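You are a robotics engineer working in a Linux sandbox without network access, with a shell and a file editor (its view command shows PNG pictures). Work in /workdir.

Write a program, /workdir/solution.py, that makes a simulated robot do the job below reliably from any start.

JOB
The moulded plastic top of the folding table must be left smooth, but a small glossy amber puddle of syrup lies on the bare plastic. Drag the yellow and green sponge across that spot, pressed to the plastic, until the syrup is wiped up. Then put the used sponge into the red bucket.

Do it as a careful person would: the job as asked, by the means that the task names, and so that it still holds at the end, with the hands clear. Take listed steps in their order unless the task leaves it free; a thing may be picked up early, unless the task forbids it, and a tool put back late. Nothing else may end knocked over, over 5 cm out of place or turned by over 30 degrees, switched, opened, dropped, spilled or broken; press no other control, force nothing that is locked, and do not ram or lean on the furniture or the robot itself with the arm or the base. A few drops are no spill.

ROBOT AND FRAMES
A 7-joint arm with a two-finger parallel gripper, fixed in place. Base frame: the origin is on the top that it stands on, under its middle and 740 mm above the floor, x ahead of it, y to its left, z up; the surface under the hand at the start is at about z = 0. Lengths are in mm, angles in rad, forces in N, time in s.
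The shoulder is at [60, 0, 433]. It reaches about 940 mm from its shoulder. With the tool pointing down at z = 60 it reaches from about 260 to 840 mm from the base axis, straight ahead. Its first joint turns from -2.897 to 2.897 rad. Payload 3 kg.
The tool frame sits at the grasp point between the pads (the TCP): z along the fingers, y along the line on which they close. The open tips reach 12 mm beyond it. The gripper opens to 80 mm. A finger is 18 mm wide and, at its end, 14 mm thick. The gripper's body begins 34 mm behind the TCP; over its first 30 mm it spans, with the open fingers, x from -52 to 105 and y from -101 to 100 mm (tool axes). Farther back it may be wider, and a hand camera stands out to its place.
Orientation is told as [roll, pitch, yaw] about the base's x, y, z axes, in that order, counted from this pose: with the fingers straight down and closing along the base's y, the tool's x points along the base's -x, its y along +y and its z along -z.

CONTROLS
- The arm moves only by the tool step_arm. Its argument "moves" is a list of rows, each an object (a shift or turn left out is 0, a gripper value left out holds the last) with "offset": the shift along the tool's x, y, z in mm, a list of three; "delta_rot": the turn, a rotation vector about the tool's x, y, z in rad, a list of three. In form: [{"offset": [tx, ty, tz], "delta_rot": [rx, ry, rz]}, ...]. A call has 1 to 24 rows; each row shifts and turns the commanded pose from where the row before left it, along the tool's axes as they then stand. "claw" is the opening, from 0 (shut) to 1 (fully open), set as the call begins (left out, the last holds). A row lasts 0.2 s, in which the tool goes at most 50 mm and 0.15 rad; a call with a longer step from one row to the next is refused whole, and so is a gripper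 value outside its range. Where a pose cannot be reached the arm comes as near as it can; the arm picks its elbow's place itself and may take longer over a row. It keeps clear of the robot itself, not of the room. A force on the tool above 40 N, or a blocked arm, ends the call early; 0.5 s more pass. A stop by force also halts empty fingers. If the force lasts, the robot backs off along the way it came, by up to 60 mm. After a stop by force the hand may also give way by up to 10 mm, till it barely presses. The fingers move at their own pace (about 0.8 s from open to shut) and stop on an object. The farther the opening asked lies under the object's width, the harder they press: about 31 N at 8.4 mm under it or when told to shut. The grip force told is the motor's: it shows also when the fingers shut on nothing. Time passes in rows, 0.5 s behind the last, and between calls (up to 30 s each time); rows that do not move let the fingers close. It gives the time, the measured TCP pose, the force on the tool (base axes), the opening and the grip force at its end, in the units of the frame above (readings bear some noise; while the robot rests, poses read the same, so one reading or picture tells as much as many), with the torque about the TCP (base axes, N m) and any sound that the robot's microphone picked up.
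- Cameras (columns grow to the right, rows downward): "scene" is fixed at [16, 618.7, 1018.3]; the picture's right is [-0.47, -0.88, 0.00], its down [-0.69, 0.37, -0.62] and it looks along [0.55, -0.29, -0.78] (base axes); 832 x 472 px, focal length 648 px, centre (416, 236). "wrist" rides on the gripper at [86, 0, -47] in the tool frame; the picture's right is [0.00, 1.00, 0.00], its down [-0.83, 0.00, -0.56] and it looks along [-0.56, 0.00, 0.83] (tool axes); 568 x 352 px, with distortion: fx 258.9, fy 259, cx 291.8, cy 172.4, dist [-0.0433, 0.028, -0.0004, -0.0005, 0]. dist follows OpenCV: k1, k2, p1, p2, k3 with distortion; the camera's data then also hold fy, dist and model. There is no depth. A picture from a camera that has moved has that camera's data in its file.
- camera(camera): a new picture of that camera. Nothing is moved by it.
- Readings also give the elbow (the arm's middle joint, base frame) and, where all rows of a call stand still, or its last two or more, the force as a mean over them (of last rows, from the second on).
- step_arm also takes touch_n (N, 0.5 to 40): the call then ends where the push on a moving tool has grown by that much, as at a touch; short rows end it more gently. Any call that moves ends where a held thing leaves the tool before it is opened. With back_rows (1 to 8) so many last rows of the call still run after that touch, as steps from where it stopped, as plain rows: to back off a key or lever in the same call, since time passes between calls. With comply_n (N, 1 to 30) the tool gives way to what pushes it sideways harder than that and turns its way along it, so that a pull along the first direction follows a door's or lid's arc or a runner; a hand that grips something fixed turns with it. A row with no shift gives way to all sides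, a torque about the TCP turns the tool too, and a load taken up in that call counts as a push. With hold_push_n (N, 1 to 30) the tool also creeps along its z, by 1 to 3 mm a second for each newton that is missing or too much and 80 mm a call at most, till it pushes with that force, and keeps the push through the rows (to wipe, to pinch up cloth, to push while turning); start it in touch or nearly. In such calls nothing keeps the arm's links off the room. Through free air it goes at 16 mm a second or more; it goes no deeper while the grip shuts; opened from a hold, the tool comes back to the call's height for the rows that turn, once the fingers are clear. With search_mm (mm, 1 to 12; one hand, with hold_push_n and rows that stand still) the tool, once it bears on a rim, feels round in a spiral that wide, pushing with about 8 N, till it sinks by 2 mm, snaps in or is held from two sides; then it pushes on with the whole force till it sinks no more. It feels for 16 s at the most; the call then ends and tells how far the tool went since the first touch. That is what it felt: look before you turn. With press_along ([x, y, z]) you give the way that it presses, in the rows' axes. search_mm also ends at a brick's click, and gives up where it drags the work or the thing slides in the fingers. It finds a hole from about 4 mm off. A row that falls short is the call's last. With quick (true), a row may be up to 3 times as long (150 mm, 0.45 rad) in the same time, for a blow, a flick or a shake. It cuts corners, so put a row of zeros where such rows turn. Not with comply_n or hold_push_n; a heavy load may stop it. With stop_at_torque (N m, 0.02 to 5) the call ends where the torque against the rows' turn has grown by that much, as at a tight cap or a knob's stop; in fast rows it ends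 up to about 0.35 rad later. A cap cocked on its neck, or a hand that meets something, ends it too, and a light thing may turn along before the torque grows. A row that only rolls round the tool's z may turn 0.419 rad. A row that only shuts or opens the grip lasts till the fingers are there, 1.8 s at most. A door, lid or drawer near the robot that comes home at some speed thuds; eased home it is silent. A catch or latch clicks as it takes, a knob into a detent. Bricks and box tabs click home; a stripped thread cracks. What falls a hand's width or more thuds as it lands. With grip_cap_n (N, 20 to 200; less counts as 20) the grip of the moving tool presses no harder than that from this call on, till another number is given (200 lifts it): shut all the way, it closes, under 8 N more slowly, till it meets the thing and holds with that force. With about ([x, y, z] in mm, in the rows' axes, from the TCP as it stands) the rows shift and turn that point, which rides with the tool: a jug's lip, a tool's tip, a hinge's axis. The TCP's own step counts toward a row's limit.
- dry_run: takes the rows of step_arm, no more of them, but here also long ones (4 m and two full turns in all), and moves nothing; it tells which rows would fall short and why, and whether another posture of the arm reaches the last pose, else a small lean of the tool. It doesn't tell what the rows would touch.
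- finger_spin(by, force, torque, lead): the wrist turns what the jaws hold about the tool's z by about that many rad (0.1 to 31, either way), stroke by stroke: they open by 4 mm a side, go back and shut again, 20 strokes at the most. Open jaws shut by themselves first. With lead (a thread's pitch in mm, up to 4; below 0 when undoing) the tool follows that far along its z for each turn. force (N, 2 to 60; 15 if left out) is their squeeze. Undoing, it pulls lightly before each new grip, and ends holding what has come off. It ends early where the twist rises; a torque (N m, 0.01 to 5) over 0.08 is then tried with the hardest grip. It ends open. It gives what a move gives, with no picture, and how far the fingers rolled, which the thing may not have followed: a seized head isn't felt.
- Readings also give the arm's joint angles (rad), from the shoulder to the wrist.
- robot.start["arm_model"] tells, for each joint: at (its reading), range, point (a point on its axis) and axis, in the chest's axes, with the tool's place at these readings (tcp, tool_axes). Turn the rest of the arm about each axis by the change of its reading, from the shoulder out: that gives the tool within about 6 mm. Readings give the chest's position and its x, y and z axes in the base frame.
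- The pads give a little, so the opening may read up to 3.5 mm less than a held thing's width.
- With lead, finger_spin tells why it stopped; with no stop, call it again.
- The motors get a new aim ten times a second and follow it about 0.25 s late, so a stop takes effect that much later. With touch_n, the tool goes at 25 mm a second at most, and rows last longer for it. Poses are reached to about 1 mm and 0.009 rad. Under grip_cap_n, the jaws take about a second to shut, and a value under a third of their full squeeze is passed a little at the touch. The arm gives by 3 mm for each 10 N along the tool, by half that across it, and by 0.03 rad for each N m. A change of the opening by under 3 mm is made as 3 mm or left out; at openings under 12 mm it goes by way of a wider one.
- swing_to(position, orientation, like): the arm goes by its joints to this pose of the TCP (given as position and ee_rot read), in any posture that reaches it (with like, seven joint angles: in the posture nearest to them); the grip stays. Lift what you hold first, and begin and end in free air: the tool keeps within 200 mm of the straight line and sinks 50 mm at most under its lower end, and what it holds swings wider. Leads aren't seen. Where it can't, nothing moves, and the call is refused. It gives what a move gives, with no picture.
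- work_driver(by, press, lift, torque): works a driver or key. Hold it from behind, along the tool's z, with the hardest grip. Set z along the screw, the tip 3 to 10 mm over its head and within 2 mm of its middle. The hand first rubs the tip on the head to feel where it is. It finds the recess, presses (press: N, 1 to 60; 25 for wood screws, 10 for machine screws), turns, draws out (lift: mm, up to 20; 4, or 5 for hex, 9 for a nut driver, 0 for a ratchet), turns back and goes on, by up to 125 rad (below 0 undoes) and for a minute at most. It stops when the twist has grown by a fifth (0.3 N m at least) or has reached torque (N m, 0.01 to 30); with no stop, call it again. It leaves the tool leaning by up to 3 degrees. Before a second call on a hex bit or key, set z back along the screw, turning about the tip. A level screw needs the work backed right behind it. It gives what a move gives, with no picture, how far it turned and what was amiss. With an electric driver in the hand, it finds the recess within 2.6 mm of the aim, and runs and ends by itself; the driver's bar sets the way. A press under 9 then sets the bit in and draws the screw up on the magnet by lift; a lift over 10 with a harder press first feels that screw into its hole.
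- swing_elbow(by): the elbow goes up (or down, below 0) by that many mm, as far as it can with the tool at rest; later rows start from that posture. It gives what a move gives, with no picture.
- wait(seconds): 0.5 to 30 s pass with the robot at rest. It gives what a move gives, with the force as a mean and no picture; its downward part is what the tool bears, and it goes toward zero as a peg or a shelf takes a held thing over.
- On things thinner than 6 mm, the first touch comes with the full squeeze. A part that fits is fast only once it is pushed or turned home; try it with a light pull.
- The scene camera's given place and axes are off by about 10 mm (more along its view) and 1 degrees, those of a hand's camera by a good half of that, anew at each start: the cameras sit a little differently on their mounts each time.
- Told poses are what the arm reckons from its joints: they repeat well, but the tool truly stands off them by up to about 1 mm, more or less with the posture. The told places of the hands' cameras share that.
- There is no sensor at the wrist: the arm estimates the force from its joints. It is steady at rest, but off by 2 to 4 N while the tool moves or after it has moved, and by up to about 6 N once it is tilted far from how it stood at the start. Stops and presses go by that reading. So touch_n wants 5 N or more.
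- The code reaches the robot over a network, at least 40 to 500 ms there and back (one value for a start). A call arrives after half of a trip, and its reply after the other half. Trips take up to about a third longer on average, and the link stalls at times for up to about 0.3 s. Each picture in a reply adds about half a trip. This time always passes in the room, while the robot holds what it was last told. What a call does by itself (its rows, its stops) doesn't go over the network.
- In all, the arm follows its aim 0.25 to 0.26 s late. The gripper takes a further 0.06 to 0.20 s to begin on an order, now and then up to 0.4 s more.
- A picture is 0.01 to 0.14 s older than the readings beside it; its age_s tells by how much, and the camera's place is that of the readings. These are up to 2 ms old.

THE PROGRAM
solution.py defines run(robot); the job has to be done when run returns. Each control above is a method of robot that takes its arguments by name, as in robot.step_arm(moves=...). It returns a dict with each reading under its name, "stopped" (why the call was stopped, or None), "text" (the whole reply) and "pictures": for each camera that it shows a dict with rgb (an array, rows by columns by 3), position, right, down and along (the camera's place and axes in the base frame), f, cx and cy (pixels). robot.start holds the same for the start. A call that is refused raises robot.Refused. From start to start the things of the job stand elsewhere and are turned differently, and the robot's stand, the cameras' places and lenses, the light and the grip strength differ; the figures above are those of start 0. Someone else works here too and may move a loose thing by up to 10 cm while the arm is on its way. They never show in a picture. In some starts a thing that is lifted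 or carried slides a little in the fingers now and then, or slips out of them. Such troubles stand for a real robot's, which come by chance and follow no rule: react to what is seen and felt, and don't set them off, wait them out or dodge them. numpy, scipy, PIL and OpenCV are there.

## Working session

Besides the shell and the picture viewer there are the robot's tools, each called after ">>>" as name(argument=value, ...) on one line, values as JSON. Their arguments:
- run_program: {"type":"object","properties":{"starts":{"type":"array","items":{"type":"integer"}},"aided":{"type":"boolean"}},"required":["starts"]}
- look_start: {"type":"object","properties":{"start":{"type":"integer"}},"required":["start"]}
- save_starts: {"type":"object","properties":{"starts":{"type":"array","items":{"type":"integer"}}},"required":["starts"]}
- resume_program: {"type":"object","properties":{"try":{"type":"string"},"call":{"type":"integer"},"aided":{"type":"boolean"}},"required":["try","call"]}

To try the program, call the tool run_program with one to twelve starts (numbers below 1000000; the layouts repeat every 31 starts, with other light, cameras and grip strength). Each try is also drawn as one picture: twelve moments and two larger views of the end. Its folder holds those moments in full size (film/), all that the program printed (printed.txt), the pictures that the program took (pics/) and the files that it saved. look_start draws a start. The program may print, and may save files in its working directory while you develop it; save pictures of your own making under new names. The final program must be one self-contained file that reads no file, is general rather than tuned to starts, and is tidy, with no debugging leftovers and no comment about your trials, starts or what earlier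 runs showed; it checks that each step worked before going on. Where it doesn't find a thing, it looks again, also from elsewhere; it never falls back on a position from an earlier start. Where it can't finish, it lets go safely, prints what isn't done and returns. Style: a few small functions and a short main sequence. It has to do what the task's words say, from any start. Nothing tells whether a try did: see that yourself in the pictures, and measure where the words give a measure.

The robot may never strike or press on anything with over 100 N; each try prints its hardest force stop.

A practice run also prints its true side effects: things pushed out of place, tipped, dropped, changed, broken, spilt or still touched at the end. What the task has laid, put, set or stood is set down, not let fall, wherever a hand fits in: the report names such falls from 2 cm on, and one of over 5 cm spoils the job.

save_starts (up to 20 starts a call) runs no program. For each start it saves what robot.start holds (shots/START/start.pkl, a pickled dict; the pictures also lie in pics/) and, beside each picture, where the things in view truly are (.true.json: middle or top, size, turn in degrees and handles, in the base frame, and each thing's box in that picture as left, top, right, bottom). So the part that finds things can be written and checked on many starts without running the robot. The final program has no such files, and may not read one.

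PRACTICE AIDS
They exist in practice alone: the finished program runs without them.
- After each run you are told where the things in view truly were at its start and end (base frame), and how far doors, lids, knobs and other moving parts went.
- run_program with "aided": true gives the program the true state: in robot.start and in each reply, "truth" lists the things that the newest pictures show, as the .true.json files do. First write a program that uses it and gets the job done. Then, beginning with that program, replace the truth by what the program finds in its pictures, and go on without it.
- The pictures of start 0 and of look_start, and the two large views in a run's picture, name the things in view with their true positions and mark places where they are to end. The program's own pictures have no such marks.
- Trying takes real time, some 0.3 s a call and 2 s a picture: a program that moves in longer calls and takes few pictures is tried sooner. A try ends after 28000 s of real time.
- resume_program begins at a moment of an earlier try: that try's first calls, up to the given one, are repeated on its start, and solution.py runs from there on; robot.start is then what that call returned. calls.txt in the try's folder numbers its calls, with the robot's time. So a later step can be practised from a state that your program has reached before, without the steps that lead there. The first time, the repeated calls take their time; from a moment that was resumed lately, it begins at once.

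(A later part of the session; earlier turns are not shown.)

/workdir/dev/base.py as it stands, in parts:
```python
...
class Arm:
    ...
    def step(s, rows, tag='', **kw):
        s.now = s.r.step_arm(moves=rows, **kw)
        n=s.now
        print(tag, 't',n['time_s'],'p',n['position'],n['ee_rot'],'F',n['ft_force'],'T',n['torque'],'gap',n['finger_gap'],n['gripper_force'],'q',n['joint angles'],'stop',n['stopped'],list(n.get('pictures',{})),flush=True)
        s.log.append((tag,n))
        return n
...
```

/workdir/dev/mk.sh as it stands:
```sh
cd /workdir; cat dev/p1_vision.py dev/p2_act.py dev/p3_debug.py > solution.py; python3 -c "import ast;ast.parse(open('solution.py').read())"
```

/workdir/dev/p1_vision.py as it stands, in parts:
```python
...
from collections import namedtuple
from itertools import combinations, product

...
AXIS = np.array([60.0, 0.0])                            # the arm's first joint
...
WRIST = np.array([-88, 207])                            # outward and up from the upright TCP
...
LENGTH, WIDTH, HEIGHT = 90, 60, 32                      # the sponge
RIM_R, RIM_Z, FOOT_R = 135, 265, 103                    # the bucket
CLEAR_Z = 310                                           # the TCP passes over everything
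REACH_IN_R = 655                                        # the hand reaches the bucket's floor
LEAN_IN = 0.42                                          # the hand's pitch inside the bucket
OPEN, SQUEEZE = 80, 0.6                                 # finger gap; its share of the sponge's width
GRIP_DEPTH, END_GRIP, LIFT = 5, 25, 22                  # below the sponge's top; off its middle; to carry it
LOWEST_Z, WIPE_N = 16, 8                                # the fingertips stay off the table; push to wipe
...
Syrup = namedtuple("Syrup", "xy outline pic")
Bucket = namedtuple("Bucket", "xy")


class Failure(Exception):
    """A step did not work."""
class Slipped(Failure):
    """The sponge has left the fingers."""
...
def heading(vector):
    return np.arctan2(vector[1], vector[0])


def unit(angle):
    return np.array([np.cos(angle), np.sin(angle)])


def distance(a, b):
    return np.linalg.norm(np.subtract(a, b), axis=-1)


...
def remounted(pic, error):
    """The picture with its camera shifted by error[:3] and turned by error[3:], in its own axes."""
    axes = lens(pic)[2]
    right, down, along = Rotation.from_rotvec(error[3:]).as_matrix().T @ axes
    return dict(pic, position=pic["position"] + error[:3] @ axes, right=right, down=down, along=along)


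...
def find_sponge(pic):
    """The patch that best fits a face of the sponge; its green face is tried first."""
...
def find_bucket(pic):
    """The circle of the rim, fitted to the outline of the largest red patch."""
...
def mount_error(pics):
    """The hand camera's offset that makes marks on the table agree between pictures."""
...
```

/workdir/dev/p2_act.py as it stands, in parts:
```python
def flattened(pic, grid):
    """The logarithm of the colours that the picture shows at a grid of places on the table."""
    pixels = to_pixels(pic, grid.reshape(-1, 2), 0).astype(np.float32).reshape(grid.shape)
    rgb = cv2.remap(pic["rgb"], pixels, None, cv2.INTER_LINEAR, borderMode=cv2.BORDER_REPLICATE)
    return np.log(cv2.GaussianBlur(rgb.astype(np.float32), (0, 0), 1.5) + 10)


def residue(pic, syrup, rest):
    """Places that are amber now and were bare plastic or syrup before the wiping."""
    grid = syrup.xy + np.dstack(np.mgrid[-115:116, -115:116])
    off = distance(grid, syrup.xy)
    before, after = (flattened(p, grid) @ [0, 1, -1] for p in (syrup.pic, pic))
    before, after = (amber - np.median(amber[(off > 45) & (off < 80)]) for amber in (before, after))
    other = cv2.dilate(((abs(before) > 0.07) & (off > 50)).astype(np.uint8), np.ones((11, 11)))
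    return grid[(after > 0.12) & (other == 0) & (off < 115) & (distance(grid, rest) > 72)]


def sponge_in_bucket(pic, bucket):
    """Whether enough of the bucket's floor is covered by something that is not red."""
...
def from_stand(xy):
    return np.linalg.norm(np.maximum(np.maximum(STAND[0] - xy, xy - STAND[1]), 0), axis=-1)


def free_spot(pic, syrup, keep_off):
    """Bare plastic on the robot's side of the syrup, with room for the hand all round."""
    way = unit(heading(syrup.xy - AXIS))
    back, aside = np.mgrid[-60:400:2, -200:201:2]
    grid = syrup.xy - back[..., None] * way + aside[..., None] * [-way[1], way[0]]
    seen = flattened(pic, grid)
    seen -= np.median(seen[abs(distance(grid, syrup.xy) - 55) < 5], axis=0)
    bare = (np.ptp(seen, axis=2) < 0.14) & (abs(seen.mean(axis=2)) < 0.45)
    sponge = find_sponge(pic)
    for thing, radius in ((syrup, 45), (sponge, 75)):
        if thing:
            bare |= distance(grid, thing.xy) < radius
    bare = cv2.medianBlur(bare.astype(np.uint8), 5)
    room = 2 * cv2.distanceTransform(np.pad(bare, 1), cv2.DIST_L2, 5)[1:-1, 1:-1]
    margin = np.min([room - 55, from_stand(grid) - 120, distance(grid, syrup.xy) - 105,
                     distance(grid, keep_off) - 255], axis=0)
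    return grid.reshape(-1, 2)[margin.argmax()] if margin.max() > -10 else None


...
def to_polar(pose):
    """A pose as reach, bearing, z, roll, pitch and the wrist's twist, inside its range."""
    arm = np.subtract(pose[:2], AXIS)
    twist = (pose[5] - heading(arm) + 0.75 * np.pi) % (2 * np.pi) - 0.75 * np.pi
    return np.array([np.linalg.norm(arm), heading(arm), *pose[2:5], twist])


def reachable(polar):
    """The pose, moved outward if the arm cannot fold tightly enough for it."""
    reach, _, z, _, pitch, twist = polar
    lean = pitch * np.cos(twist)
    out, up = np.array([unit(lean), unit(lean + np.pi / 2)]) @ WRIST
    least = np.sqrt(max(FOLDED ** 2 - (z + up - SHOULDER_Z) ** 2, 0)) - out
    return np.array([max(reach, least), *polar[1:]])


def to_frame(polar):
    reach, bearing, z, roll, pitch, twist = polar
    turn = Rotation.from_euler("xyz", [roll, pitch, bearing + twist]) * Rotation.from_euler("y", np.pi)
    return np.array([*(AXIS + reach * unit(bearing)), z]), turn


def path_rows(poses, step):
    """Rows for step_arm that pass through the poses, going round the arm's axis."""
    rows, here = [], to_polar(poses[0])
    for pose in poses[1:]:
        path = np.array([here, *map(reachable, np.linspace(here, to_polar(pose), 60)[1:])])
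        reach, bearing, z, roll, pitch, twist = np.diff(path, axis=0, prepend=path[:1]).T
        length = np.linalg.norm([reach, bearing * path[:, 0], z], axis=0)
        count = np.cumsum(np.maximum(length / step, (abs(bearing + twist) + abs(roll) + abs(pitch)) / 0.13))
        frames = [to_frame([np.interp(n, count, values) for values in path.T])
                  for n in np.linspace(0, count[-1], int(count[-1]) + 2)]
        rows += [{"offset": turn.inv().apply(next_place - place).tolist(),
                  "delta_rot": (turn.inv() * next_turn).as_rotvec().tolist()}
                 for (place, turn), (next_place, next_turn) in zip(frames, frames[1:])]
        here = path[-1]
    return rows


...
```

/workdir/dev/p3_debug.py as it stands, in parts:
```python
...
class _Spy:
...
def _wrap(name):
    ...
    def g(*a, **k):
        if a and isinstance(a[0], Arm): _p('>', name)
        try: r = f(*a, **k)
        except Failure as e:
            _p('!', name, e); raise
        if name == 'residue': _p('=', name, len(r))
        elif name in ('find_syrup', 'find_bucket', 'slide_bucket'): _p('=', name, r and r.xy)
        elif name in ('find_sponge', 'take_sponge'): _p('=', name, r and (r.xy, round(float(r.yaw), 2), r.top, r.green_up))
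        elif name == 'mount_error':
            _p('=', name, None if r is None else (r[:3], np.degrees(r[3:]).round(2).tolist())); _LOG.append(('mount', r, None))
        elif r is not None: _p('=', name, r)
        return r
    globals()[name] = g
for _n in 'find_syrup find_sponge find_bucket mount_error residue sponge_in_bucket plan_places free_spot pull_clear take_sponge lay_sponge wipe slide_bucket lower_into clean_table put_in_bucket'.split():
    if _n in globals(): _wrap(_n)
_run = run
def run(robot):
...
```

```bash
cd /workdir; python3 - <<'E'
s=open('dev/p2_act.py').read()
head=s[:s.index('def path_rows')]
body='''def path_rows(start, end, step):
    """Rows for step_arm from one pose to another, going round the arm's axis."""
    path = np.linspace(to_polar(start), to_polar(end), 60)
    path[1:] = [reachable(polar) for polar in path[1:]]
    reach, bearing, z, roll, pitch, twist = np.diff(path, axis=0, prepend=path[:1]).T
    length = np.linalg.norm([reach, bearing * path[:, 0], z], axis=0)
    count = np.cumsum(np.maximum(length / step, (abs(bearing + twist) + abs(roll) + abs(pitch)) / 0.13))
    frames = [to_frame([np.interp(n, count, values) for values in path.T])
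              for n in np.linspace(0, count[-1], int(count[-1]) + 2)]
    return [{"offset": turn.inv().apply(next_place - place).tolist(),
             "delta_rot": (turn.inv() * next_turn).as_rotvec().tolist()}
            for (place, turn), (next_place, next_turn) in zip(frames, frames[1:])]


def at_height(pose, z):
    return [*pose[:2], z, *pose[3:]]


class Arm:
    """The robot, its newest readings, and what is known about its hand and the things."""

    def __init__(self, robot):
        self.robot, self.now = robot, robot.start
        self.mount = np.zeros(6)
        self.sponge = None
        self.last_place = {}

    @property
    def pose(self):
        return np.array([*self.now["position"], *self.now["ee_rot"]])

    @property
    def gripping(self):
        return self.now["finger_gap"] > 3 and self.now["gripper_force"] > 2

    def off(self, pose):
        """How far the hand is from a pose, with a turn counted at 130 mm from the TCP."""
        (place, turn), (goal, goal_turn) = to_frame(to_polar(self.pose)), to_frame(reachable(to_polar(pose)))
        return max(distance(place, goal), 130 * (turn.inv() * goal_turn).magnitude())

    def move(self, pose, step=45, **options):
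        """Move to a pose; tells why the arm stopped early, if it did."""
        for _ in range(8):
            rows = path_rows(self.pose, pose, step) + [{}]
            self.now = self.robot.step_arm(moves=rows[:24], **options)
            stopped = self.now["stopped"]
            if self.sponge and not self.gripping:
                self.grip(OPEN)
                raise Slipped("the sponge slipped out of the fingers")
            still_held = stopped and "left the tool" in stopped and self.gripping
            if not still_held and (stopped or len(rows) <= 24):
                break
        return stopped

    def go(self, *poses, step=45):
        """Move through the poses in free air, and make sure that each is reached."""
        for pose in poses:
            for _ in range(2):
                if self.off(pose) > 3 and self.move(pose, step):
                    raise Failure(f"the arm was {self.now['stopped']}")
            if self.off(pose) > 15:
                raise Failure("a place is out of the arm's reach")

    def travel(self, pose, over=CLEAR_Z):
        """Go up, across and down to a pose."""
        self.go(at_height(self.pose, max(self.pose[2], over)), at_height(pose, max(pose[2], over)), pose)

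    def lower(self, pose, z, touch=6):
        """Go slowly down to a pose at height z; tells whether something was touched before."""
        return self.move(at_height(pose, z), step=4, touch_n=touch)

    def grip(self, opening):
        if self.sponge:
            self.last_place["sponge"], self.sponge = self.pose[:2], None
        self.now = self.robot.step_arm(moves=[{}] * 3, claw=opening / OPEN)

    def picture(self):
        return remounted(self.robot.camera(camera="wrist")["pictures"]["wrist"], self.mount)

    def look_down(self, xy, twist=0.0, z=CLEAR_Z):
        """A picture from nearly straight above a place on the table."""
        reach, bearing = np.clip(distance(xy, AXIS), 230, 660), heading(xy - AXIS)
        self.travel([*(AXIS + reach * unit(bearing) + 45 * unit(bearing + twist)), z, 0, 0.35, bearing + twist])
        return self.picture()

    def look_out(self, xy):
        """A picture from high up that takes in the whole rim of a bucket at that place."""
        reach, bearing = np.clip(distance(xy, AXIS) - 25, 350, 745), heading(xy - AXIS)
        self.travel([*(AXIS + reach * unit(bearing)), HIGH_Z, 0, 0, bearing])
        return self.picture()


# ---------------------------------------------------------------- finding

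FINDERS = {"syrup": find_syrup, "sponge": find_sponge, "bucket": find_bucket}


def guesses(arm, name):
    """Places worth a close look: the last one known, then what wider views show."""
    if name in arm.last_place:
        yield arm.last_place[name]
    for bearing in (None, 0, 0.8, 1.6, 0.4, -0.8, -1.6):
        if bearing is not None:
            arm.travel([*(AXIS + 380 * unit(bearing)), HIGH_Z + 40, 0, 0.25, bearing])
        pics = arm.robot.camera(camera="scene")["pictures"]["scene"], arm.picture()
        yield from [thing.xy for thing in map(FINDERS[name], pics) if thing]


def locate(arm, name):
    """A thing as the hand camera sees it from close by."""
    find, look = FINDERS[name], arm.look_out if name == "bucket" else arm.look_down
    for xy in guesses(arm, name):
        thing = find(look(xy))
        if thing and distance(thing.xy, xy) > 45:
            thing = find(look(thing.xy))
        if thing:
            arm.last_place[name] = thing.xy
            return thing
    raise Failure(f"the {name} was not found")


def calibrate(arm, spot):
    """Measure how the hand camera sits on its mount, from several views of the table around a spot."""
    pics, way = [arm.picture()], unit(heading(spot - AXIS))
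    for back, twist, z in ((120, -1.2, CLEAR_Z), (0, 0.3, HIGH_Z), (60, 1.7, CLEAR_Z), (170, 0.4, 340),
                           (0, 2.8, 370), (100, -0.5, 380)):
        pics.append(arm.look_down(spot - back * way, twist, z))
        error = mount_error(pics) if len(pics) > 4 else None
        if error is not None:
            arm.mount = error
            return
    raise Failure("the hand camera could not be calibrated")


def survey(arm):
    """Find the things, the place where the bucket will be in reach, and one for the sponge to wait."""
    for camera, (name, find) in product(("wrist", "scene"), FINDERS.items()):
        thing = find(arm.robot.start["pictures"][camera])
        if thing:
            arm.last_place[name] = thing.xy
    calibrate(arm, locate(arm, "syrup").xy)
    syrup, home = locate(arm, "syrup"), locate(arm, "bucket").xy
    way = heading(home - syrup.xy)
    line = home - np.arange(0, 500)[:, None] * unit(way)
    near = line[np.argmax(distance(line, AXIS) < REACH_IN_R)]
    for back in (200, 130):
        rest = free_spot(arm.look_down(syrup.xy - back * unit(way), z=400), syrup, near)
        if rest is not None:
            return Plan(syrup, home, near, way, rest)
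    raise Failure("there is no free place to lay the sponge")


# ---------------------------------------------------------------- the sponge

def hand_room(arm, xy, yaw):
    """How far the upright hand stays from the stand and the bucket (0 if the wrist can't turn so)."""
    body = [(x, y) for x in (-32, 32) for y in range(-102, 103, 6)]
    camera = [(x, y) for x in range(-105, 56, 8) for y in (-30, 0, 30)]
    points = xy + np.array(body + camera) @ sides(yaw)
    if not -1.6 < to_polar([*xy, 0, 0, 0, yaw])[5] < 3.2:
        return 0
    return min(from_stand(points).min(), distance(points, arm.last_place["bucket"]).min() - RIM_R - 20)


def pull_clear(arm, sponge, goal):
    """Draw the sponge out of a tight place with the shut fingertips, pressing where it cannot roll."""
    away = unit(heading(goal - sponge.xy))
    xy = sponge.xy + ([12, -14] * (sides(sponge.yaw) @ away)) @ sides(sponge.yaw)
    yaw = max(np.arange(0, 2 * np.pi, 0.1), key=lambda yaw: hand_room(arm, xy, yaw))
    if hand_room(arm, xy, yaw) < 4:
        raise Failure("the hand does not fit in beside the sponge")
    shift = np.clip(distance(goal, sponge.xy), 30, 90) * away
    arm.grip(0)
    arm.travel([*xy, sponge.top + 30, 0, 0, yaw])
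    arm.lower([*xy, 0, 0, 0, yaw], sponge.top + 6)
    arm.move([*(xy + shift), arm.pose[2], 0, 0, yaw], step=8)
    arm.go(at_height(arm.pose, sponge.top + 60))
    arm.grip(OPEN)
    arm.last_place["sponge"] = sponge.xy + shift


def take_sponge(arm, plan, offset=0):
    """Grip the sponge across its width, `offset` from its middle toward the camera, and lift it a little."""
    blocked = False
    for _ in range(7):
        sponge = locate(arm, "sponge")
        shift = offset * (sponge.top < LENGTH)
        xy, yaw = max(((sponge.xy - shift * unit(yaw), yaw) for yaw in (sponge.yaw, sponge.yaw + np.pi)),
                      key=lambda g: min(hand_room(arm, *g), 25) + np.cos(g[1] - heading(g[0] - AXIS)))
        if blocked or hand_room(arm, xy, yaw) < 8:
            pull_clear(arm, sponge, plan.rest)
            blocked = False
            continue
        arm.travel([*xy, sponge.top + 50, 0, 0.2, yaw])
        close = find_sponge(arm.picture())
        if not close or distance(close.xy, sponge.xy) > 8 or abs(np.sin(close.yaw - sponge.yaw)) > 0.12:
            continue
        pose = [*(xy + (close.xy - sponge.xy) / 2), sponge.top + 20, 0, 0, yaw]
        arm.go(pose)
        blocked = bool(arm.lower(pose, sponge.top - GRIP_DEPTH))
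        if not blocked:
            arm.grip(SQUEEZE * (WIDTH if sponge.top == HEIGHT else HEIGHT))
            if arm.gripping:
                arm.sponge = sponge
                arm.go(at_height(pose, sponge.top - GRIP_DEPTH + LIFT), step=15)
                return
            arm.grip(OPEN)
    raise Failure("the sponge could not be gripped")


def lay_sponge(arm, plan):
    """Carry the sponge to its waiting place, set it down and let go."""
    z = arm.sponge.top - GRIP_DEPTH
    pose = [*plan.rest, z + LIFT, 0, 0, plan.way]
    arm.travel(pose, over=z + LIFT if arm.pose[2] < z + 2 * LIFT else CLEAR_Z + z)
    arm.lower(pose, z - 4)
    arm.grip(OPEN)


def wipe(arm, plan, marks):
    """Drag the pressed sponge over the marks, sideways to the bucket.

    A stroke pushes a bead of syrup ahead of it, so the first two end just past the marks
    and the next begins on that bead. Long strokes to and fro then take up the film.
    """
    axes, z = sides(plan.way), arm.pose[2]
    along, across = axes @ marks.T
    middle, farthest = (along.min() + along.max()) / 2, axes[0] @ arm.last_place["bucket"] - RIM_R - 70
    right, left = across.min() - 38, across.max() + 38
    drags = ([(0, right), (0, left - 62)],
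             [(0, left), (0, right + 62)],
             [(0, right), (0, left), (-12, left), (-12, right), (12, right), (12, left), (0, left), (0, right)])
    arm.go([*plan.rest, *arm.pose[2:]], [*plan.rest, z, 0, 0, plan.way], step=30)
    for drag in drags:
        start, *places = ([min(middle + lane, farthest), side] @ axes for lane, side in drag)
        arm.go([*start, z, 0, 0, plan.way], step=30)
        arm.lower(arm.pose, LOWEST_Z)
        for xy in places:
            if arm.move([*xy, arm.pose[2], 0, 0, plan.way], step=10, hold_push_n=WIPE_N) or arm.pose[2] < LOWEST_Z:
                break
        arm.go(at_height(arm.pose, z), step=15)


def clean_table(arm, plan):
    """Wipe, lay the sponge aside and look, until no syrup shows."""
    marks = plan.syrup.outline
    for _ in range(6):
        try:
            take_sponge(arm, plan)
            if not arm.sponge.green_up:
                raise Failure("the sponge does not lie on its soft side")
            wipe(arm, plan, marks)
            lay_sponge(arm, plan)
        except Slipped:
            continue
        marks = residue(arm.look_down(plan.syrup.xy), plan)
        if len(marks) < 6:
            return
    raise Failure("syrup is still left after wiping")


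# ---------------------------------------------------------------- the bucket

def slide_bucket(arm, plan, goal):
    """Pinch the near side of the rim and slide the bucket over the table to the goal."""
    inward = RIM_R * unit(plan.way)
    for tries_left in range(4, -1, -1):
        bucket = locate(arm, "bucket")
        if distance(bucket.xy, goal) < 20:
            return
        if not tries_left:
            raise Failure("the bucket could not be slid to its place")
        start, end = bucket.xy - inward, goal - inward
        lean = np.clip((max(distance([start, end], AXIS)) - 770) / 200, 0.12, 0.45)
        pose = [*start, RIM_Z + 25, -lean, 0, plan.way + np.pi / 2]
        arm.travel(pose)
        if not arm.lower(pose, RIM_Z - 5):
            arm.grip(0)
            if arm.gripping:
                arm.move([*end, arm.pose[2], *pose[3:]], step=15)
                arm.last_place["bucket"] = arm.pose[:2] + inward
            arm.grip(OPEN)


def lower_into(arm):
    """Reach in with the hand leaning, so that the wrist clears the rim, and let go on the floor."""
    def above(xy):
        yaw = heading(xy - AXIS)
        return [*(xy - [26, 2] @ sides(yaw)), CLEAR_Z + top, 0, LEAN_IN, yaw]

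    top, expected = arm.sponge.top, arm.last_place["bucket"]
    arm.travel(above(expected), over=CLEAR_Z + top)
    bucket = find_bucket(arm.picture())
    if not bucket or distance(bucket.xy, expected) > 25:
        return
    pose = above(bucket.xy)
    floor = 3 + (top - GRIP_DEPTH) * np.cos(LEAN_IN) + (LENGTH / 2 + END_GRIP) * np.sin(LEAN_IN)
    arm.go(pose)
    arm.lower(pose, floor, touch=8)
    if arm.pose[2] < floor + 25:
        arm.grip(OPEN)
    arm.go(pose, step=30)


def put_in_bucket(arm, plan):
    """Bring the bucket near, take the sponge by one end, so that the other hangs low, and set it inside."""
    for _ in range(5):
        slide_bucket(arm, plan, plan.near)
        try:
            take_sponge(arm, plan, END_GRIP)
            lower_into(arm)
            if arm.sponge:
                lay_sponge(arm, plan)
        except Slipped:
            pass
        bucket = locate(arm, "bucket")
        if sponge_in_bucket(arm.look_down(bucket.xy, z=400), bucket):
            return
    raise Failure("the sponge could not be set into the bucket")


def put_bucket_back(arm, plan):
    slide_bucket(arm, plan, plan.home)


# ---------------------------------------------------------------- the job

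def let_go(arm, plan):
    """Lay the sponge down if it is held, and draw the open hand up."""
    if arm.sponge:
        with suppress(Failure, arm.robot.Refused):
            lay_sponge(arm, plan)
    with suppress(Failure, arm.robot.Refused):
        if arm.now["finger_gap"] < OPEN - 5:
            arm.grip(OPEN)
        arm.go(at_height(arm.pose, max(arm.pose[2], CLEAR_Z)))


def attempt(arm, plan, step, what):
    """Do one step of the job; where it fails, let go and say what is not done."""
    try:
        step(arm, plan)
        return True
    except (Failure, arm.robot.Refused) as trouble:
        print(f"Not done: {what} ({trouble}).")
        let_go(arm, plan)
        return False


def run(robot):
    arm = Arm(robot)
    try:
        plan = survey(arm)
    except (Failure, robot.Refused) as trouble:
        print(f"Not done: wiping up the syrup and putting the sponge away ({trouble}).")
        return
    if attempt(arm, plan, clean_table, "wiping up the syrup and putting the sponge away"):
        attempt(arm, plan, put_in_bucket, "putting the sponge into the bucket")
        attempt(arm, plan, put_bucket_back, "sliding the bucket back to its place")
'''
s=head+body
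s=s.replace('def residue(pic, syrup, rest):','def residue(pic, plan):').replace('''    grid = syrup.xy + np.dstack(np.mgrid[-115:116, -115:116])
    off = distance(grid, syrup.xy)
    before, after = (flattened(p, grid) @ [0, 1, -1] for p in (syrup.pic, pic))''','''    grid = plan.syrup.xy + np.dstack(np.mgrid[-115:116, -115:116])
    off = distance(grid, plan.syrup.xy)
    before, after = (flattened(p, grid) @ [0, 1, -1] for p in (plan.syrup.pic, pic))''').replace("(distance(grid, rest) > 72)","(distance(grid, plan.rest) > 72)")
s=s.replace('''    way = unit(heading(syrup.xy - AXIS))
    back, aside = np.mgrid[-60:400:2, -200:201:2]
    grid = syrup.xy - back[..., None] * way + aside[..., None] * [-way[1], way[0]]
''','''    grid = syrup.xy + np.dstack(np.mgrid[-400:61:2, -200:201:2]) @ sides(heading(syrup.xy - AXIS))
''')
s=s.replace("np.array([unit(lean), unit(lean + np.pi / 2)]) @ WRIST","sides(pitch * np.cos(twist)) @ WRIST").replace("    lean = pitch * np.cos(twist)\n","")
open('dev/p2_act.py','w').write(s)
s=open('dev/p1_vision.py').read()
s=s.replace("from itertools","from contextlib import suppress\nfrom itertools")
s=s.replace('''CLEAR_Z = 310                                           # the TCP passes over everything''','''CLEAR_Z, HIGH_Z = 310, 440                              # the TCP passes over everything; it looks from here''')
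s=s.replace('''Bucket = namedtuple("Bucket", "xy")
''','''Bucket = namedtuple("Bucket", "xy")
Plan = namedtuple("Plan", "syrup home near way rest")   # the bucket's two places and way; the sponge's place
''')
s=s.replace('''def distance(a, b):''','''def sides(angle):
    """The directions ahead and to the left of a heading."""
    return np.array([unit(angle), unit(angle + np.pi / 2)])


def distance(a, b):''')
open('dev/p1_vision.py','w').write(s)
s=open('dev/p3_debug.py').read()
s=s.replace("elif name in ('find_syrup', 'find_bucket', 'slide_bucket')","elif name in ('find_syrup', 'find_bucket')").replace("elif name in ('find_sponge', 'take_sponge')","elif name == 'find_sponge'")
s=s.replace("_run = run","FINDERS.update(syrup=find_syrup, sponge=find_sponge, bucket=find_bucket)\n_run = run").replace("clean_table put_in_bucket","clean_table put_in_bucket put_bucket_back let_go")
open('dev/p3_debug.py','w').write(s)
E
sh dev/mk.sh; sed -n 1,70p dev/p2_act.py
```

```text
def flattened(pic, grid):
    """The logarithm of the colours that the picture shows at a grid of places on the table."""
    pixels = to_pixels(pic, grid.reshape(-1, 2), 0).astype(np.float32).reshape(grid.shape)
    rgb = cv2.remap(pic["rgb"], pixels, None, cv2.INTER_LINEAR, borderMode=cv2.BORDER_REPLICATE)
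    return np.log(cv2.GaussianBlur(rgb.astype(np.float32), (0, 0), 1.5) + 10)


def residue(pic, plan):
    """Places that are amber now and were bare plastic or syrup before the wiping."""
    grid = plan.syrup.xy + np.dstack(np.mgrid[-115:116, -115:116])
    off = distance(grid, plan.syrup.xy)
    before, after = (flattened(p, grid) @ [0, 1, -1] for p in (plan.syrup.pic, pic))
    before, after = (amber - np.median(amber[(off > 45) & (off < 80)]) for amber in (before, after))
    other = cv2.dilate(((abs(before) > 0.07) & (off > 50)).astype(np.uint8), np.ones((11, 11)))
    return grid[(after > 0.12) & (other == 0) & (off < 115) & (distance(grid, plan.rest) > 72)]


def sponge_in_bucket(pic, bucket):
    """Whether enough of the bucket's floor is covered by something that is not red."""
    grid = np.mgrid[-90:91:3, -90:91:3].reshape(2, -1).T
    pixels = to_pixels(pic, bucket.xy + grid[distance(grid, 0) < 90], HEIGHT).round().astype(int)
    columns, rows = pixels[~on_border(pic, pixels)].T
    red, green, _ = cv2.GaussianBlur(pic["rgb"], (0, 0), 1.5)[rows, columns].T.astype(float)
    return 9 * np.sum(green > 0.75 * red + 1) > 1000


def from_stand(xy):
    return np.linalg.norm(np.maximum(np.maximum(STAND[0] - xy, xy - STAND[1]), 0), axis=-1)


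def free_spot(pic, syrup, keep_off):
    """Bare plastic on the robot's side of the syrup, with room for the hand all round."""
    grid = syrup.xy + np.dstack(np.mgrid[-400:61:2, -200:201:2]) @ sides(heading(syrup.xy - AXIS))
    seen = flattened(pic, grid)
    seen -= np.median(seen[abs(distance(grid, syrup.xy) - 55) < 5], axis=0)
    bare = (np.ptp(seen, axis=2) < 0.14) & (abs(seen.mean(axis=2)) < 0.45)
    sponge = find_sponge(pic)
    for thing, radius in ((syrup, 45), (sponge, 75)):
        if thing:
            bare |= distance(grid, thing.xy) < radius
    bare = cv2.medianBlur(bare.astype(np.uint8), 5)
    room = 2 * cv2.distanceTransform(np.pad(bare, 1), cv2.DIST_L2, 5)[1:-1, 1:-1]
    margin = np.min([room - 55, from_stand(grid) - 120, distance(grid, syrup.xy) - 105,
                     distance(grid, keep_off) - 255], axis=0)
    return grid.reshape(-1, 2)[margin.argmax()] if margin.max() > -10 else None


# ---------------------------------------------------------------- moving

def to_polar(pose):
    """A pose as reach, bearing, z, roll, pitch and the wrist's twist, inside its range."""
    arm = np.subtract(pose[:2], AXIS)
    twist = (pose[5] - heading(arm) + 0.75 * np.pi) % (2 * np.pi) - 0.75 * np.pi
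    return np.array([np.linalg.norm(arm), heading(arm), *pose[2:5], twist])


def reachable(polar):
    """The pose, moved outward if the arm cannot fold tightly enough for it."""
    reach, _, z, _, pitch, twist = polar
    out, up = sides(pitch * np.cos(twist)) @ WRIST
    least = np.sqrt(max(FOLDED ** 2 - (z + up - SHOULDER_Z) ** 2, 0)) - out
    return np.array([max(reach, least), *polar[1:]])


def to_frame(polar):
    reach, bearing, z, roll, pitch, twist = polar
    turn = Rotation.from_euler("xyz", [roll, pitch, bearing + twist]) * Rotation.from_euler("y", np.pi)
    return np.array([*(AXIS + reach * unit(bearing)), z]), turn
```

>>> run_program(starts=[8,13,27,22,11,30], aided=true)

```text
start 8: the program ran to its end; ended at 52 s after 31 calls; force stops 0; side effects: sponge was laid on the spill, not wiped over it; picture: runs/012_start8/film.png
truly, at the start (base frame, mm): sponge middle [181.0, -192.0, 16.0]; bucket middle [677.0, -675.0, 133.0], turned 51.0 degrees
truly, at the end (base frame, mm): sponge middle [204.0, -273.0, 16.0]; bucket middle [677.0, -675.0, 133.0], turned 51.0 degrees; detergent pod middle [25.0, -325.0, 14.0], turned 134.0 degrees; detergent pod middle [-14.0, -286.0, 14.0], turned 137.0 degrees; pod tub middle [-14.0, -325.0, 23.0], turned 135.0 degrees; detergent pod middle [-13.0, -365.0, 14.0], turned 137.0 degrees; detergent pod middle [-54.0, -326.0, 14.0], turned 132.0 degrees; quarter coin middle [-69.0, -228.0, 5.0], turned -174.0 degrees; dollar coin middle [-87.0, -250.0, 5.0], turned -117.0 degrees; quarter coin middle [-96.0, -220.0, 5.0], turned -61.0 degrees; dollar coin middle [-90.0, -186.0, 5.0], turned -30.0 degrees; quarter coin middle [-114.0, -267.0, 5.0], turned -170.0 degrees; coin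 dish middle [-113.0, -219.0, 7.0], turned 135.0 degrees; dollar coin middle [-125.0, -214.0, 5.0], turned 105.0 degrees; quarter coin middle [-119.0, -169.0, 5.0], turned 52.0 degrees; dollar coin middle [-145.0, -240.0, 5.0], turned -67.0 degrees
truly, parts that move: bucket handle turns from 93 (shut) to -93 (open) degrees: 93 at the start, 93 to 93 on the way, 93 at the end
Not done: wiping up the syrup and putting the sponge away (a place is out of the arm's reach).

start 13: the program ran to its end; ended at 208 s after 110 calls; force stops 0; side effects: none; picture: runs/012_start13/film.png
truly, at the start (base frame, mm): sponge middle [215.0, 177.0, 16.0]; bucket middle [651.0, 648.0, 133.0], turned -51.0 degrees
truly, at the end (base frame, mm): sponge middle [641.0, 625.0, 20.0]; bucket middle [650.0, 638.0, 133.0], turned -59.0 degrees; bucket handle middle [537.0, 569.0, 238.0], turned to 93.0 degrees (shut 93.0, open -93.0)
truly, parts that move: bucket handle turns from 93 (shut) to -93 (open) degrees: 93 at the start, 93 to 93 on the way, 93 at the end

start 27: the program ran to its end; ended at 198 s after 115 calls; force stops 0; side effects: none; picture: runs/012_start27/film.png
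truly, at the start (base frame, mm): sponge middle [272.0, -21.0, 16.0]; bucket middle [945.0, 26.0, 133.0], turned -179.0 degrees
truly, at the end (base frame, mm): sponge middle [928.0, 11.0, 20.0]; bucket middle [945.0, 13.0, 133.0], turned 174.0 degrees; bucket handle middle [959.0, 145.0, 238.0], turned to 93.0 degrees (shut 93.0, open -93.0)
truly, parts that move: bucket handle turns from 93 (shut) to -93 (open) degrees: 93 at the start, 93 to 93 on the way, 93 at the end

start 22: the program ran to its end; ended at 463 s after 226 calls; force stops 0; side effects: none; picture: runs/012_start22/film.png
truly, at the start (base frame, mm): sponge middle [279.0, 0.0, 16.0]; bucket middle [971.0, 1.0, 133.0], turned -177.0 degrees
truly, at the end (base frame, mm): sponge middle [339.0, 10.0, 16.0]; bucket middle [970.0, -11.0, 133.0], turned 177.0 degrees; bucket handle middle [978.0, 122.0, 238.0], turned to 93.0 degrees (shut 93.0, open -93.0)
truly, parts that move: bucket handle turns from 93 (shut) to -93 (open) degrees: 93 at the start, 93 to 93 on the way, 93 at the end
Not done: putting the sponge into the bucket (the sponge could not be set into the bucket).

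start 11: the program ran to its end; ended at 419 s after 228 calls; force stops 0; side effects: none; picture: runs/012_start11/film.png
truly, at the start (base frame, mm): sponge middle [360.0, 82.0, 16.0]; bucket middle [844.0, 31.0, 133.0], turned 86.0 degrees
truly, at the end (base frame, mm): sponge middle [361.0, 37.0, 16.0]; bucket middle [844.0, 29.0, 133.0], turned 75.0 degrees; bucket handle middle [972.0, -6.0, 238.0], turned to 93.0 degrees (shut 93.0, open -93.0)
truly, parts that move: bucket handle turns from 93 (shut) to -93 (open) degrees: 93 at the start, 93 to 93 on the way, 93 at the end
Not done: putting the sponge into the bucket (the sponge could not be set into the bucket).

start 30: the program ran to its end; ended at 165 s after 99 calls; force stops 0; side effects: none; picture: runs/012_start30/film.png
truly, at the start (base frame, mm): sponge middle [327.0, 213.0, 16.0]; bucket middle [503.0, 559.0, 133.0], turned -140.0 degrees; detergent bottle cap middle [382.0, -113.0, 174.0], turned -135.0 degrees; softener bottle cap middle [453.0, -184.0, 174.0], turned -135.0 degrees
truly, at the end (base frame, mm): sponge middle [493.0, 545.0, 20.0]; bucket middle [503.0, 558.0, 133.0], turned -136.0 degrees; bucket handle middle [411.0, 653.0, 238.0], turned to 93.0 degrees (shut 93.0, open -93.0)
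truly, parts that move: bucket handle turns from 93 (shut) to -93 (open) degrees: 93 at the start, 93 to 93 on the way, 93 at the end
```

```bash
cd /workdir; cat > dev/lg.sh <<'E'
# usage: lg.sh run from-pattern nlines
grep -v '^  File\|^    \|^Traceback' /workdir/runs/$1/debug.txt | sed -n "/$2/,\$p" | sed 's/ buc \[[^]]*245.0\]//; s/^  //; s/\.0\([],]\)/\1/g' | grep -v "hold_push" | head -n $3 | cut -c1-150
E
sh dev/lg.sh 012_start8 '> clean_table' 24; echo; sh dev/lg.sh 012_start22 '> lower_into' 22; echo;  sh dev/lg.sh 012_start11 '> lower_into' 22; grep -h -A1 'pic\[.*31[0-9].0\]' runs/012_start{13,27,22,11,30}/debug.txt | grep -v '^--' | cut -c1-150 | tail -30
```

```text
> clean_table
> take_sponge
#18 t25 5r  [ 203 -244  310] [0, 0.36, -1.04] F [ 1 -1  0] g80/0 q [-0.8  2.8 -0.4  0.3] e733  
#19 pic[10] w spo [181, -192, 16] buc [677, -675, 133] y51.0 t0
= find_sponge (array([ 180., -192.]), 3.12, 32, True)
> pull_clear
#20 t27 3r {'claw': 0.0} [ 204 -244  310] [0, 0.36, -1.03] F [ 1 -1  0] g0/31 q [-0.8  2.8 -0.4  0.3] e733  
#21 t32 24r  [ 227 -246  310] [0, 0.04, 1.66] F [ 1 -2  0] g0/31 q [-1.1  2.9 -1.  -1.9] e621  
#22 t34 4r  [ 225 -238  310] [-0, -0, 2] F [ 0 -2 -1] g0/30 q [-1.1  2.9 -1.  -2.2] e600  
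#23 t39 8r  [ 191 -190   63] [-0, -0, 2] F [ 0 -3  0] g0/30 q [ 0.2  2.7 -2.3 -1. ] e658  
#24 t42 9r {'touch_n': 6} [ 185 -181   42] [-0, 0, 2] F [ 1 -3  4] g0/30 q [ 0.3  2.7 -2.4 -0.9] e637  stopped in row 9: touch
#25 t45 12r  [ 210 -264   42] [-0, -0, 2] F [-2  1  4] g0/31 q [-0.   2.5 -2.1 -1.2] e633  
#26 t46 3r  [ 210 -265   92] [-0, -0, 2] F [ 1 -2  0] g0/30 q [-0.4  2.6 -1.9 -1.3] e669  
#27 t48 3r {'claw': 1.0} [ 210 -265   92] [-0, -0, 2] F [ 1 -1  0] g80/0 q [-0.4  2.6 -1.9 -1.3] e669  
#28 t49 6r  [ 210 -264  252] [-0, 0.01, 2] F [ 0 -1  1] g80/0 q [-1.   2.5 -2.9 -0.2] e736 SHORT 
#29 t50 3r  [ 210 -264  254] [0, 0.02, 2] F [ 1 -1  1] g80/0 q [-1.1  2.5 -2.9 -0.2] e738 SHORT 
! take_sponge a place is out of the arm's reach
! clean_table a place is out of the arm's reach
> let_go
#30 t51 3r  [ 210 -264  257] [0, 0.03, 2] F [1 0 2] g80/0 q [-1.1  2.5 -2.9 -0.2] e740 SHORT 
#31 t52 3r  [ 210 -264  258] [0, 0.03, 2] F [1 0 2] g80/0 q [-1.1  2.5 -2.9 -0.2] e740 SHORT 

> lower_into
#74 t147 9r  [334   7 342] [0, -0, 0.07] F [0 0 0] g38/6 q [ 1.   2.9  0.9 -0.8] e572  
#75 t150 10r  [693 -29 340] [0, 0.43, -0.04] F [-3  1  1] g38/6 q [ 1.9  1.3  0.8 -0.4] e573  
#76 pic[17] w spo [710, -29, 316] buc [720, -30, 133] y-179.0 t0
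= find_bucket [716.3 -28.8]
#77 t151 2r  [690 -29 343] [0, 0.42, -0.04] F [-1  2  2] g38/7 q [ 1.9  1.3  0.8 -0.4] e576  
#78 t157 24r {'touch_n': 8} [690 -29 248] [0, 0.42, -0.04] F [-1  2  2] g38/7 q [ 2.   1.4  0.8 -0.4] e541  
#79 t162 24r {'touch_n': 8} [690 -29 153] [-0, 0.42, -0.05] F [0 2 4] g38/6 q [ 2.1  1.4  0.9 -0.4] e495  
#80 t167 24r {'touch_n': 8} [691 -29  83] [-0.02, 0.42, -0.04] F [1 5 2] g38/6 q [ 2.1  1.3  1.  -0.4] e454  stopped in row 21: touch
#81 t170 10r  [690 -36 342] [0.02, 0.42, -0.04] F [-3  3  0] g38/6 q [ 1.9  1.3  0.8 -0.4] e573  
#82 t171 2r  [690 -30 343] [0, 0.43, -0.04] F [0 2 2] g38/7 q [ 1.9  1.3  0.8 -0.4] e572  
> lay_sponge
#83 t174 10r  [336   8 335] [-0, -0, 0.1] F [-1  2  1] g38/6 q [ 1.   2.9  1.  -0.8] e576  
#84 t176 8r  [310   8  50] [-0, -0, 0.1] F [-3  2  1] g38/6 q [ 2.3  2.8  2.1 -1.3] e533  
#85 t178 8r {'touch_n': 6} [312   7  28] [0.01, 0, 0.09] F [0 1 4] g38/8 q [ 2.3  2.7  2.1 -1.3] e510  stopped in row 8: touch
#86 t180 3r {'claw': 1.0} [312   7  27] [0.01, 0, 0.09] F [0 2 3] g80/0 q [ 2.3  2.7  2.1 -1.3] e511  
#87 t182 8r  [349   9 310] [0.01, 0, 0.09] F [-1  3  1] g80/0 q [ 1.1  2.9  1.  -0.8] e601  
#88 t185 10r  [693 -29 441] [-0, 0, -0.04] F [-3  2  3] g80/0 q [ 1.7  1.7  0.8 -0.5] e641  
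#89 pic[18] w spo [337, 10, 16] buc [720, -19, 133] y-179.0 t0
= find_bucket [720.  -17.7]
#90 t187 4r  [764 -18 399] [0, 0.34, -0.03] F [-1  2  0] g80/0 q [ 1.7  0.5  1.2 -0.2] e521  
#91 pic[19] w spo [337, 10, 16] buc [720, -19, 133] y-179.0 t0

> lower_into
#76 t129 8r  [328  38 341] [0.01, 0, 0.08] F [ 1  1 -1] g37/6 q [ 1.1  2.9  1.1 -0.8] e504  
#77 t132 10r  [688  23 344] [-0, 0.42, 0.04] F [ 0 -1  0] g37/6 q [ 1.7  1.3  0.9 -0.5] e548  
#78 pic[17] w spo [706, 24, 320] buc [714, 25, 133] y89.0 t0
= find_bucket [709.4  24.4]
#79 t133 2r  [684  22 343] [-0, 0.42, 0.03] F [ 0 -1  0] g37/7 q [ 1.7  1.3  0.9 -0.5] e549  
#80 t138 24r {'touch_n': 8} [683  21 248] [-0, 0.42, 0.03] F [ 0 -1  0] g37/7 q [ 1.8  1.4  1.  -0.5] e512  
#81 t143 24r {'touch_n': 8} [682  21 151] [-0, 0.42, 0.03] F [ 0 -1  3] g37/7 q [ 1.9  1.4  1.1 -0.5] e467  
#82 t147 24r {'touch_n': 8} [685  24  96] [-0.02, 0.42, 0.03] F [ 3 10  2] g37/6 q [ 2.   1.3  1.1 -0.5] e438  stopped in row 17: touch
#83 t150 10r  [682  13 340] [0.02, 0.42, 0.04] F [-1  0  1] g37/6 q [ 1.8  1.4  0.9 -0.5] e555  
#84 t151 2r  [684  22 341] [0, 0.43, 0.04] F [ 0 -1  1] g37/7 q [ 1.8  1.3  0.9 -0.5] e551  
> lay_sponge
#85 t153 9r  [333  36 336] [0, -0, 0.09] F [ 1  0 -1] g37/6 q [ 1.1  2.9  1.1 -0.8] e518  
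#86 t155 8r  [333  35  48] [-0, -0, 0.09] F [0 1 2] g37/6 q [ 2.2  2.8  2.1 -1. ] e464  
#87 t158 8r {'touch_n': 6} [335  36  27] [-0, -0, 0.09] F [1 0 5] g37/8 q [ 2.3  2.7  2.1 -1. ] e449  stopped in row 8: touch
#88 t159 3r {'claw': 1.0} [334  36  26] [-0, -0, 0.09] F [2 0 2] g80/0 q [ 2.3  2.7  2.1 -1. ] e449  
#89 t161 8r  [349  37 310] [-0, -0, 0.09] F [ 1 -2  0] g80/0 q [ 1.2  2.9  1.1 -0.8] e534  
#90 t164 10r  [690  25 439] [0, 0, 0.04] F [1 1 2] g80/0 q [ 1.5  1.6  1.  -0.6] e601  
#91 pic[18] w spo [361, 38, 16] buc [715, 33, 133] y86.0 t0
= find_bucket [714.4  33.2]
#92 t166 4r  [759  35 400] [0, 0.35, 0.05] F [ 1 -2  1] g80/0 q [ 1.9  0.6  1.  -0.3] e530  
#93 pic[19] w spo [361, 38, 16] buc [715, 33, 133] y86.0 t0
  #88 pic[19] w spo [515.0, 461.0, 319.0] buc [518.0, 468.0, 133.0] y-57.0 t0 buc [518.0, 468.0, 245.0]
= find_bucket [515.7 465.3]
  #94 pic[20] w spo [709.0, 2.0, 319.0] buc [719.0, 7.0, 133.0] y179.0 t0 buc [719.0, 7.0, 245.0]
= find_bucket [715.2   6.4]
  #76 pic[17] w spo [710.0, -29.0, 316.0] buc [720.0, -30.0, 133.0] y-179.0 t0 buc [720.0, -30.0, 245.0]
= find_bucket [716.3 -28.8]
  #105 pic[23] w spo [712.0, -19.0, 318.0] buc [720.0, -19.0, 133.0] y-179.0 t0 buc [720.0, -19.0, 245.0]
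= find_bucket [716.7 -18. ]
  #134 pic[29] w spo [713.0, -7.0, 319.0] buc [720.0, -6.0, 133.0] y179.0 t0 buc [720.0, -6.0, 245.0]
= find_bucket [717.   -5.3]
  #172 pic[36] w spo [708.0, -26.0, 319.0] buc [716.0, -26.0, 133.0] y-179.0 t0 buc [716.0, -26.0, 245.0]
= find_bucket [712.7 -25.7]
  #201 pic[42] w spo [712.0, -15.0, 318.0] buc [718.0, -14.0, 133.0] y179.0 t0 buc [718.0, -14.0, 245.0]
= find_bucket [715.  -13.8]
  #107 pic[23] w spo [708.0, 30.0, 318.0] buc [715.0, 33.0, 133.0] y86.0 t0 buc [715.0, 33.0, 245.0]
= find_bucket [710.8  32.7]
  #145 pic[30] w spo [706.0, 4.0, 319.0] buc [714.0, 8.0, 133.0] y77.0 t0 buc [714.0, 8.0, 245.0]
= find_bucket [710.4   8. ]
  #173 pic[36] w spo [706.0, 14.0, 318.0] buc [715.0, 18.0, 133.0] y77.0 t0 buc [715.0, 18.0, 245.0]
= find_bucket [711.   17.5]
  #202 pic[42] w spo [708.0, 27.0, 319.0] buc [716.0, 29.0, 133.0] y77.0 t0 buc [716.0, 29.0, 245.0]
= find_bucket [711.7  28.9]
  #77 pic[17] w spo [458.0, 510.0, 319.0] buc [460.0, 517.0, 133.0] y-135.0 t0 buc [460.0, 517.0, 245.0]
= find_bucket [456.1 516.6]
```

```bash
cd /workdir; cat dev/p1_vision.py dev/p2_act.py > solution.py; cat >> solution.py <<'E'

def run(robot):
    np.set_printoptions(suppress=True, precision=2, linewidth=200)
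    arm = Arm(robot)
    def show(w):
        n = arm.now; print(w, 't%.1f' % n['time_s'], arm.pose, np.array(n['joint angles']), 'e', n['elbow'][2], n['stopped'])
    def elbow():
        try: arm.now = robot.swing_elbow(by=300); show('elbow')
        except robot.Refused as e: print('refused', e)
    def reset():
        p = to_polar(arm.pose); q = arm.now['joint angles']
        try: arm.now = robot.swing_to(position=arm.now['position'], orientation=arm.now['ee_rot'], like=[p[1], 0, 0, q[3], 0, q[5], -p[5]]); show('swing_to')
        except robot.Refused as e: print('refused', e)
    show('start')
    if arm.pose[0] > 500:
        elbow(); print(arm.now['text'][-200:]); elbow(); reset()
        p = arm.pose
        arm.lower(p, 56, touch=8); show('down')
        return
    yaw = 2.0
    for f in (elbow, reset):
        arm.travel([185, -181, 310, 0, 0, yaw]); show('top')
        f()
        arm.move([185, -181, 62, 0, 0, yaw]); show('down')
        arm.move([210, -264, 62, 0, 0, yaw], step=8); show('drag')
        if f is elbow: elbow()
        arm.move([210, -264, 310, 0, 0, yaw]); show('up')
        f()
        arm.look_down(np.array([210, -264])); show('look')
E
```

```text
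(no output)
```

>>> resume_program(try="012_start11", call=79)

```text
start 11: the program ran to its end; ended at 151 s after 6 calls; force stops 0; side effects: bucket was pushed out of place; bucket is still touched; sponge is still touched; picture: runs/013_start11/film.png
truly, at the start (base frame, mm): sponge middle [360.0, 82.0, 16.0]; bucket middle [844.0, 31.0, 133.0], turned 86.0 degrees
truly, at the end (base frame, mm): sponge middle [700.0, 23.0, 61.0]; bucket middle [713.0, 36.0, 135.0], turned 90.0 degrees; bucket handle middle [845.0, 37.0, 241.0], turned to 93.0 degrees (shut 93.0, open -93.0); hand towel middle [735.0, -355.0, 3.0], its own corners [[892.0, -131.0, 3.0], [593.0, -129.0, 3.0], [585.0, -571.0, 3.0], [884.0, -573.0, 3.0]], 100% lying open
truly, parts that move: bucket handle turns from 93 (shut) to -93 (open) degrees: 93 at the start, 93 to 93 on the way, 93 at the end
start t132.6 [683.7   21.4  342.6   -0.     0.41   0.03] [-2.29 -1.15  1.74  1.34  0.92  1.88 -0.51] e 549.0 None
elbow t134.6 [683.5   21.   342.8    0.     0.42   0.04] [-2.78 -0.63  2.7   1.4   0.22  1.59 -0.14] e 643.9 None
.216, 1.588, -0.136]
elbow: [303.0, 54.1, 643.9]
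out of reach, approached as far as the arm can: row 1
chest position: [0.2, 0.0, 432.9]
chest axes: [[1.0, 0.0, 0.0], [0.0, 1.0, 0.0], [0.0, 0.0, 1.0]]
elbow t135.5 [683.4   21.2  342.3    0.     0.42   0.04] [-2.78 -0.63  2.7   1.4   0.22  1.59 -0.14] e 644.1 None
refused it found no way there; nothing moved
down t150.7 [683.2   23.    85.7   -0.01   0.42   0.04] [-2.51 -1.23  2.31  1.37  0.8   1.36 -0.39] e 485.1 stopped in row 19: the force on the tool changed by as much as was asked; the commanded pose now lies on the row's line, as far along as the tool got
```

>>> resume_program(try="012_start8", call=22)

```text
start 8: the program ran to its end; ended at 74 s after 19 calls; force stops 0; side effects: sponge was laid on the spill, not wiped over it; picture: runs/014_start8/film.png
truly, at the start (base frame, mm): sponge middle [181.0, -192.0, 16.0]; bucket middle [677.0, -675.0, 133.0], turned 51.0 degrees
truly, at the end (base frame, mm): sponge middle [181.0, -192.0, 16.0]; bucket middle [677.0, -675.0, 133.0], turned 51.0 degrees; detergent pod middle [25.0, -325.0, 14.0], turned 134.0 degrees; detergent pod middle [-14.0, -286.0, 14.0], turned 137.0 degrees; pod tub middle [-14.0, -325.0, 23.0], turned 135.0 degrees; detergent pod middle [-13.0, -365.0, 14.0], turned 137.0 degrees; detergent pod middle [-54.0, -326.0, 14.0], turned 132.0 degrees; quarter coin middle [-69.0, -228.0, 5.0], turned -174.0 degrees; dollar coin middle [-87.0, -250.0, 5.0], turned -117.0 degrees; detergent bottle middle [-113.0, -453.0, 89.0], turned 135.0 degrees
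truly, parts that move: bucket handle turns from 93 (shut) to -93 (open) degrees: 93 at the start, 93 to 93 on the way, 93 at the end
start t33.5 [ 225.3 -237.9  310.2   -0.    -0.     2. ] [-0.03 -1.13 -1.09  2.93 -1.02  1.24 -2.22] e 600.9 None
top t33.5 [ 225.3 -237.9  310.2   -0.    -0.     2. ] [-0.03 -1.13 -1.09  2.93 -1.02  1.24 -2.22] e 600.9 None
elbow t35.3 [ 225.6 -237.6  310.3   -0.    -0.     2. ] [-0.65 -0.68 -0.4   3.01 -0.34  0.81 -2.72] e 726.0 None
down t38.0 [ 190.6 -191.    62.     0.    -0.     2. ] [-1.23  0.63  0.32  3.    0.41 -0.49 -3.32] e 643.0 None
drag t40.8 [ 210.6 -263.8   62.4    0.    -0.     2. ] [-1.15  0.55  0.18  2.84  0.39 -0.26 -3.38] e 660.1 None
elbow t41.6 [ 210.5 -263.6   62.3    0.    -0.     2. ] [-1.15  0.55  0.18  2.84  0.39 -0.26 -3.38] e 660.1 None
up t43.6 [ 209.1 -263.3  309.5   -0.     0.     2. ] [-0.85 -0.6  -0.26  2.98 -0.21  0.76 -2.91] e 737.8 None
elbow t44.5 [ 209.1 -263.5  309.6   -0.     0.     2. ] [-0.85 -0.6  -0.26  2.98 -0.21  0.76 -2.91] e 737.8 None
look t51.3 [ 231.7  -302.6   310.6     0.01    0.34   -1.05] [-1.49 -0.24  0.43  2.61  0.11  1.1  -0.09] e 758.0 None
top t58.1 [ 224.3 -238.3  309.7   -0.     0.     2. ] [-0.79 -0.66 -0.23  3.02 -0.2   0.78 -2.83] e 731.9 None
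swing_to t59.2 [ 224.2 -238.4  309.8   -0.     0.     2. ] [-0.93 -0.65 -0.05  3.02 -0.04  0.77 -2.94] e 734.1 None
down t61.3 [ 191.6 -190.1   62.1   -0.     0.     2. ] [-1.05  0.6   0.1   3.02  0.12 -0.48 -3.07] e 647.1 None
drag t64.1 [ 210.3 -264.6   61.6   -0.     0.     2. ] [-1.07  0.54  0.03  2.85  0.05 -0.26 -3.1 ] e 661.0 None
up t66.1 [ 211.2  -263.9   310.      0.     -0.      2.01] [-0.98 -0.58 -0.09  2.97 -0.07  0.76 -3.  ] e 742.0 None
swing_to t66.9 [ 211.2  -264.2   310.1     0.     -0.01    2.01] [-0.95 -0.58 -0.12  2.97 -0.1   0.76 -2.98] e 742.1 None
look t73.7 [ 232.3  -302.6   310.2     0.      0.35   -1.05] [-1.62 -0.25  0.57  2.6   0.14  1.11 -0.12] e 756.1 None
```

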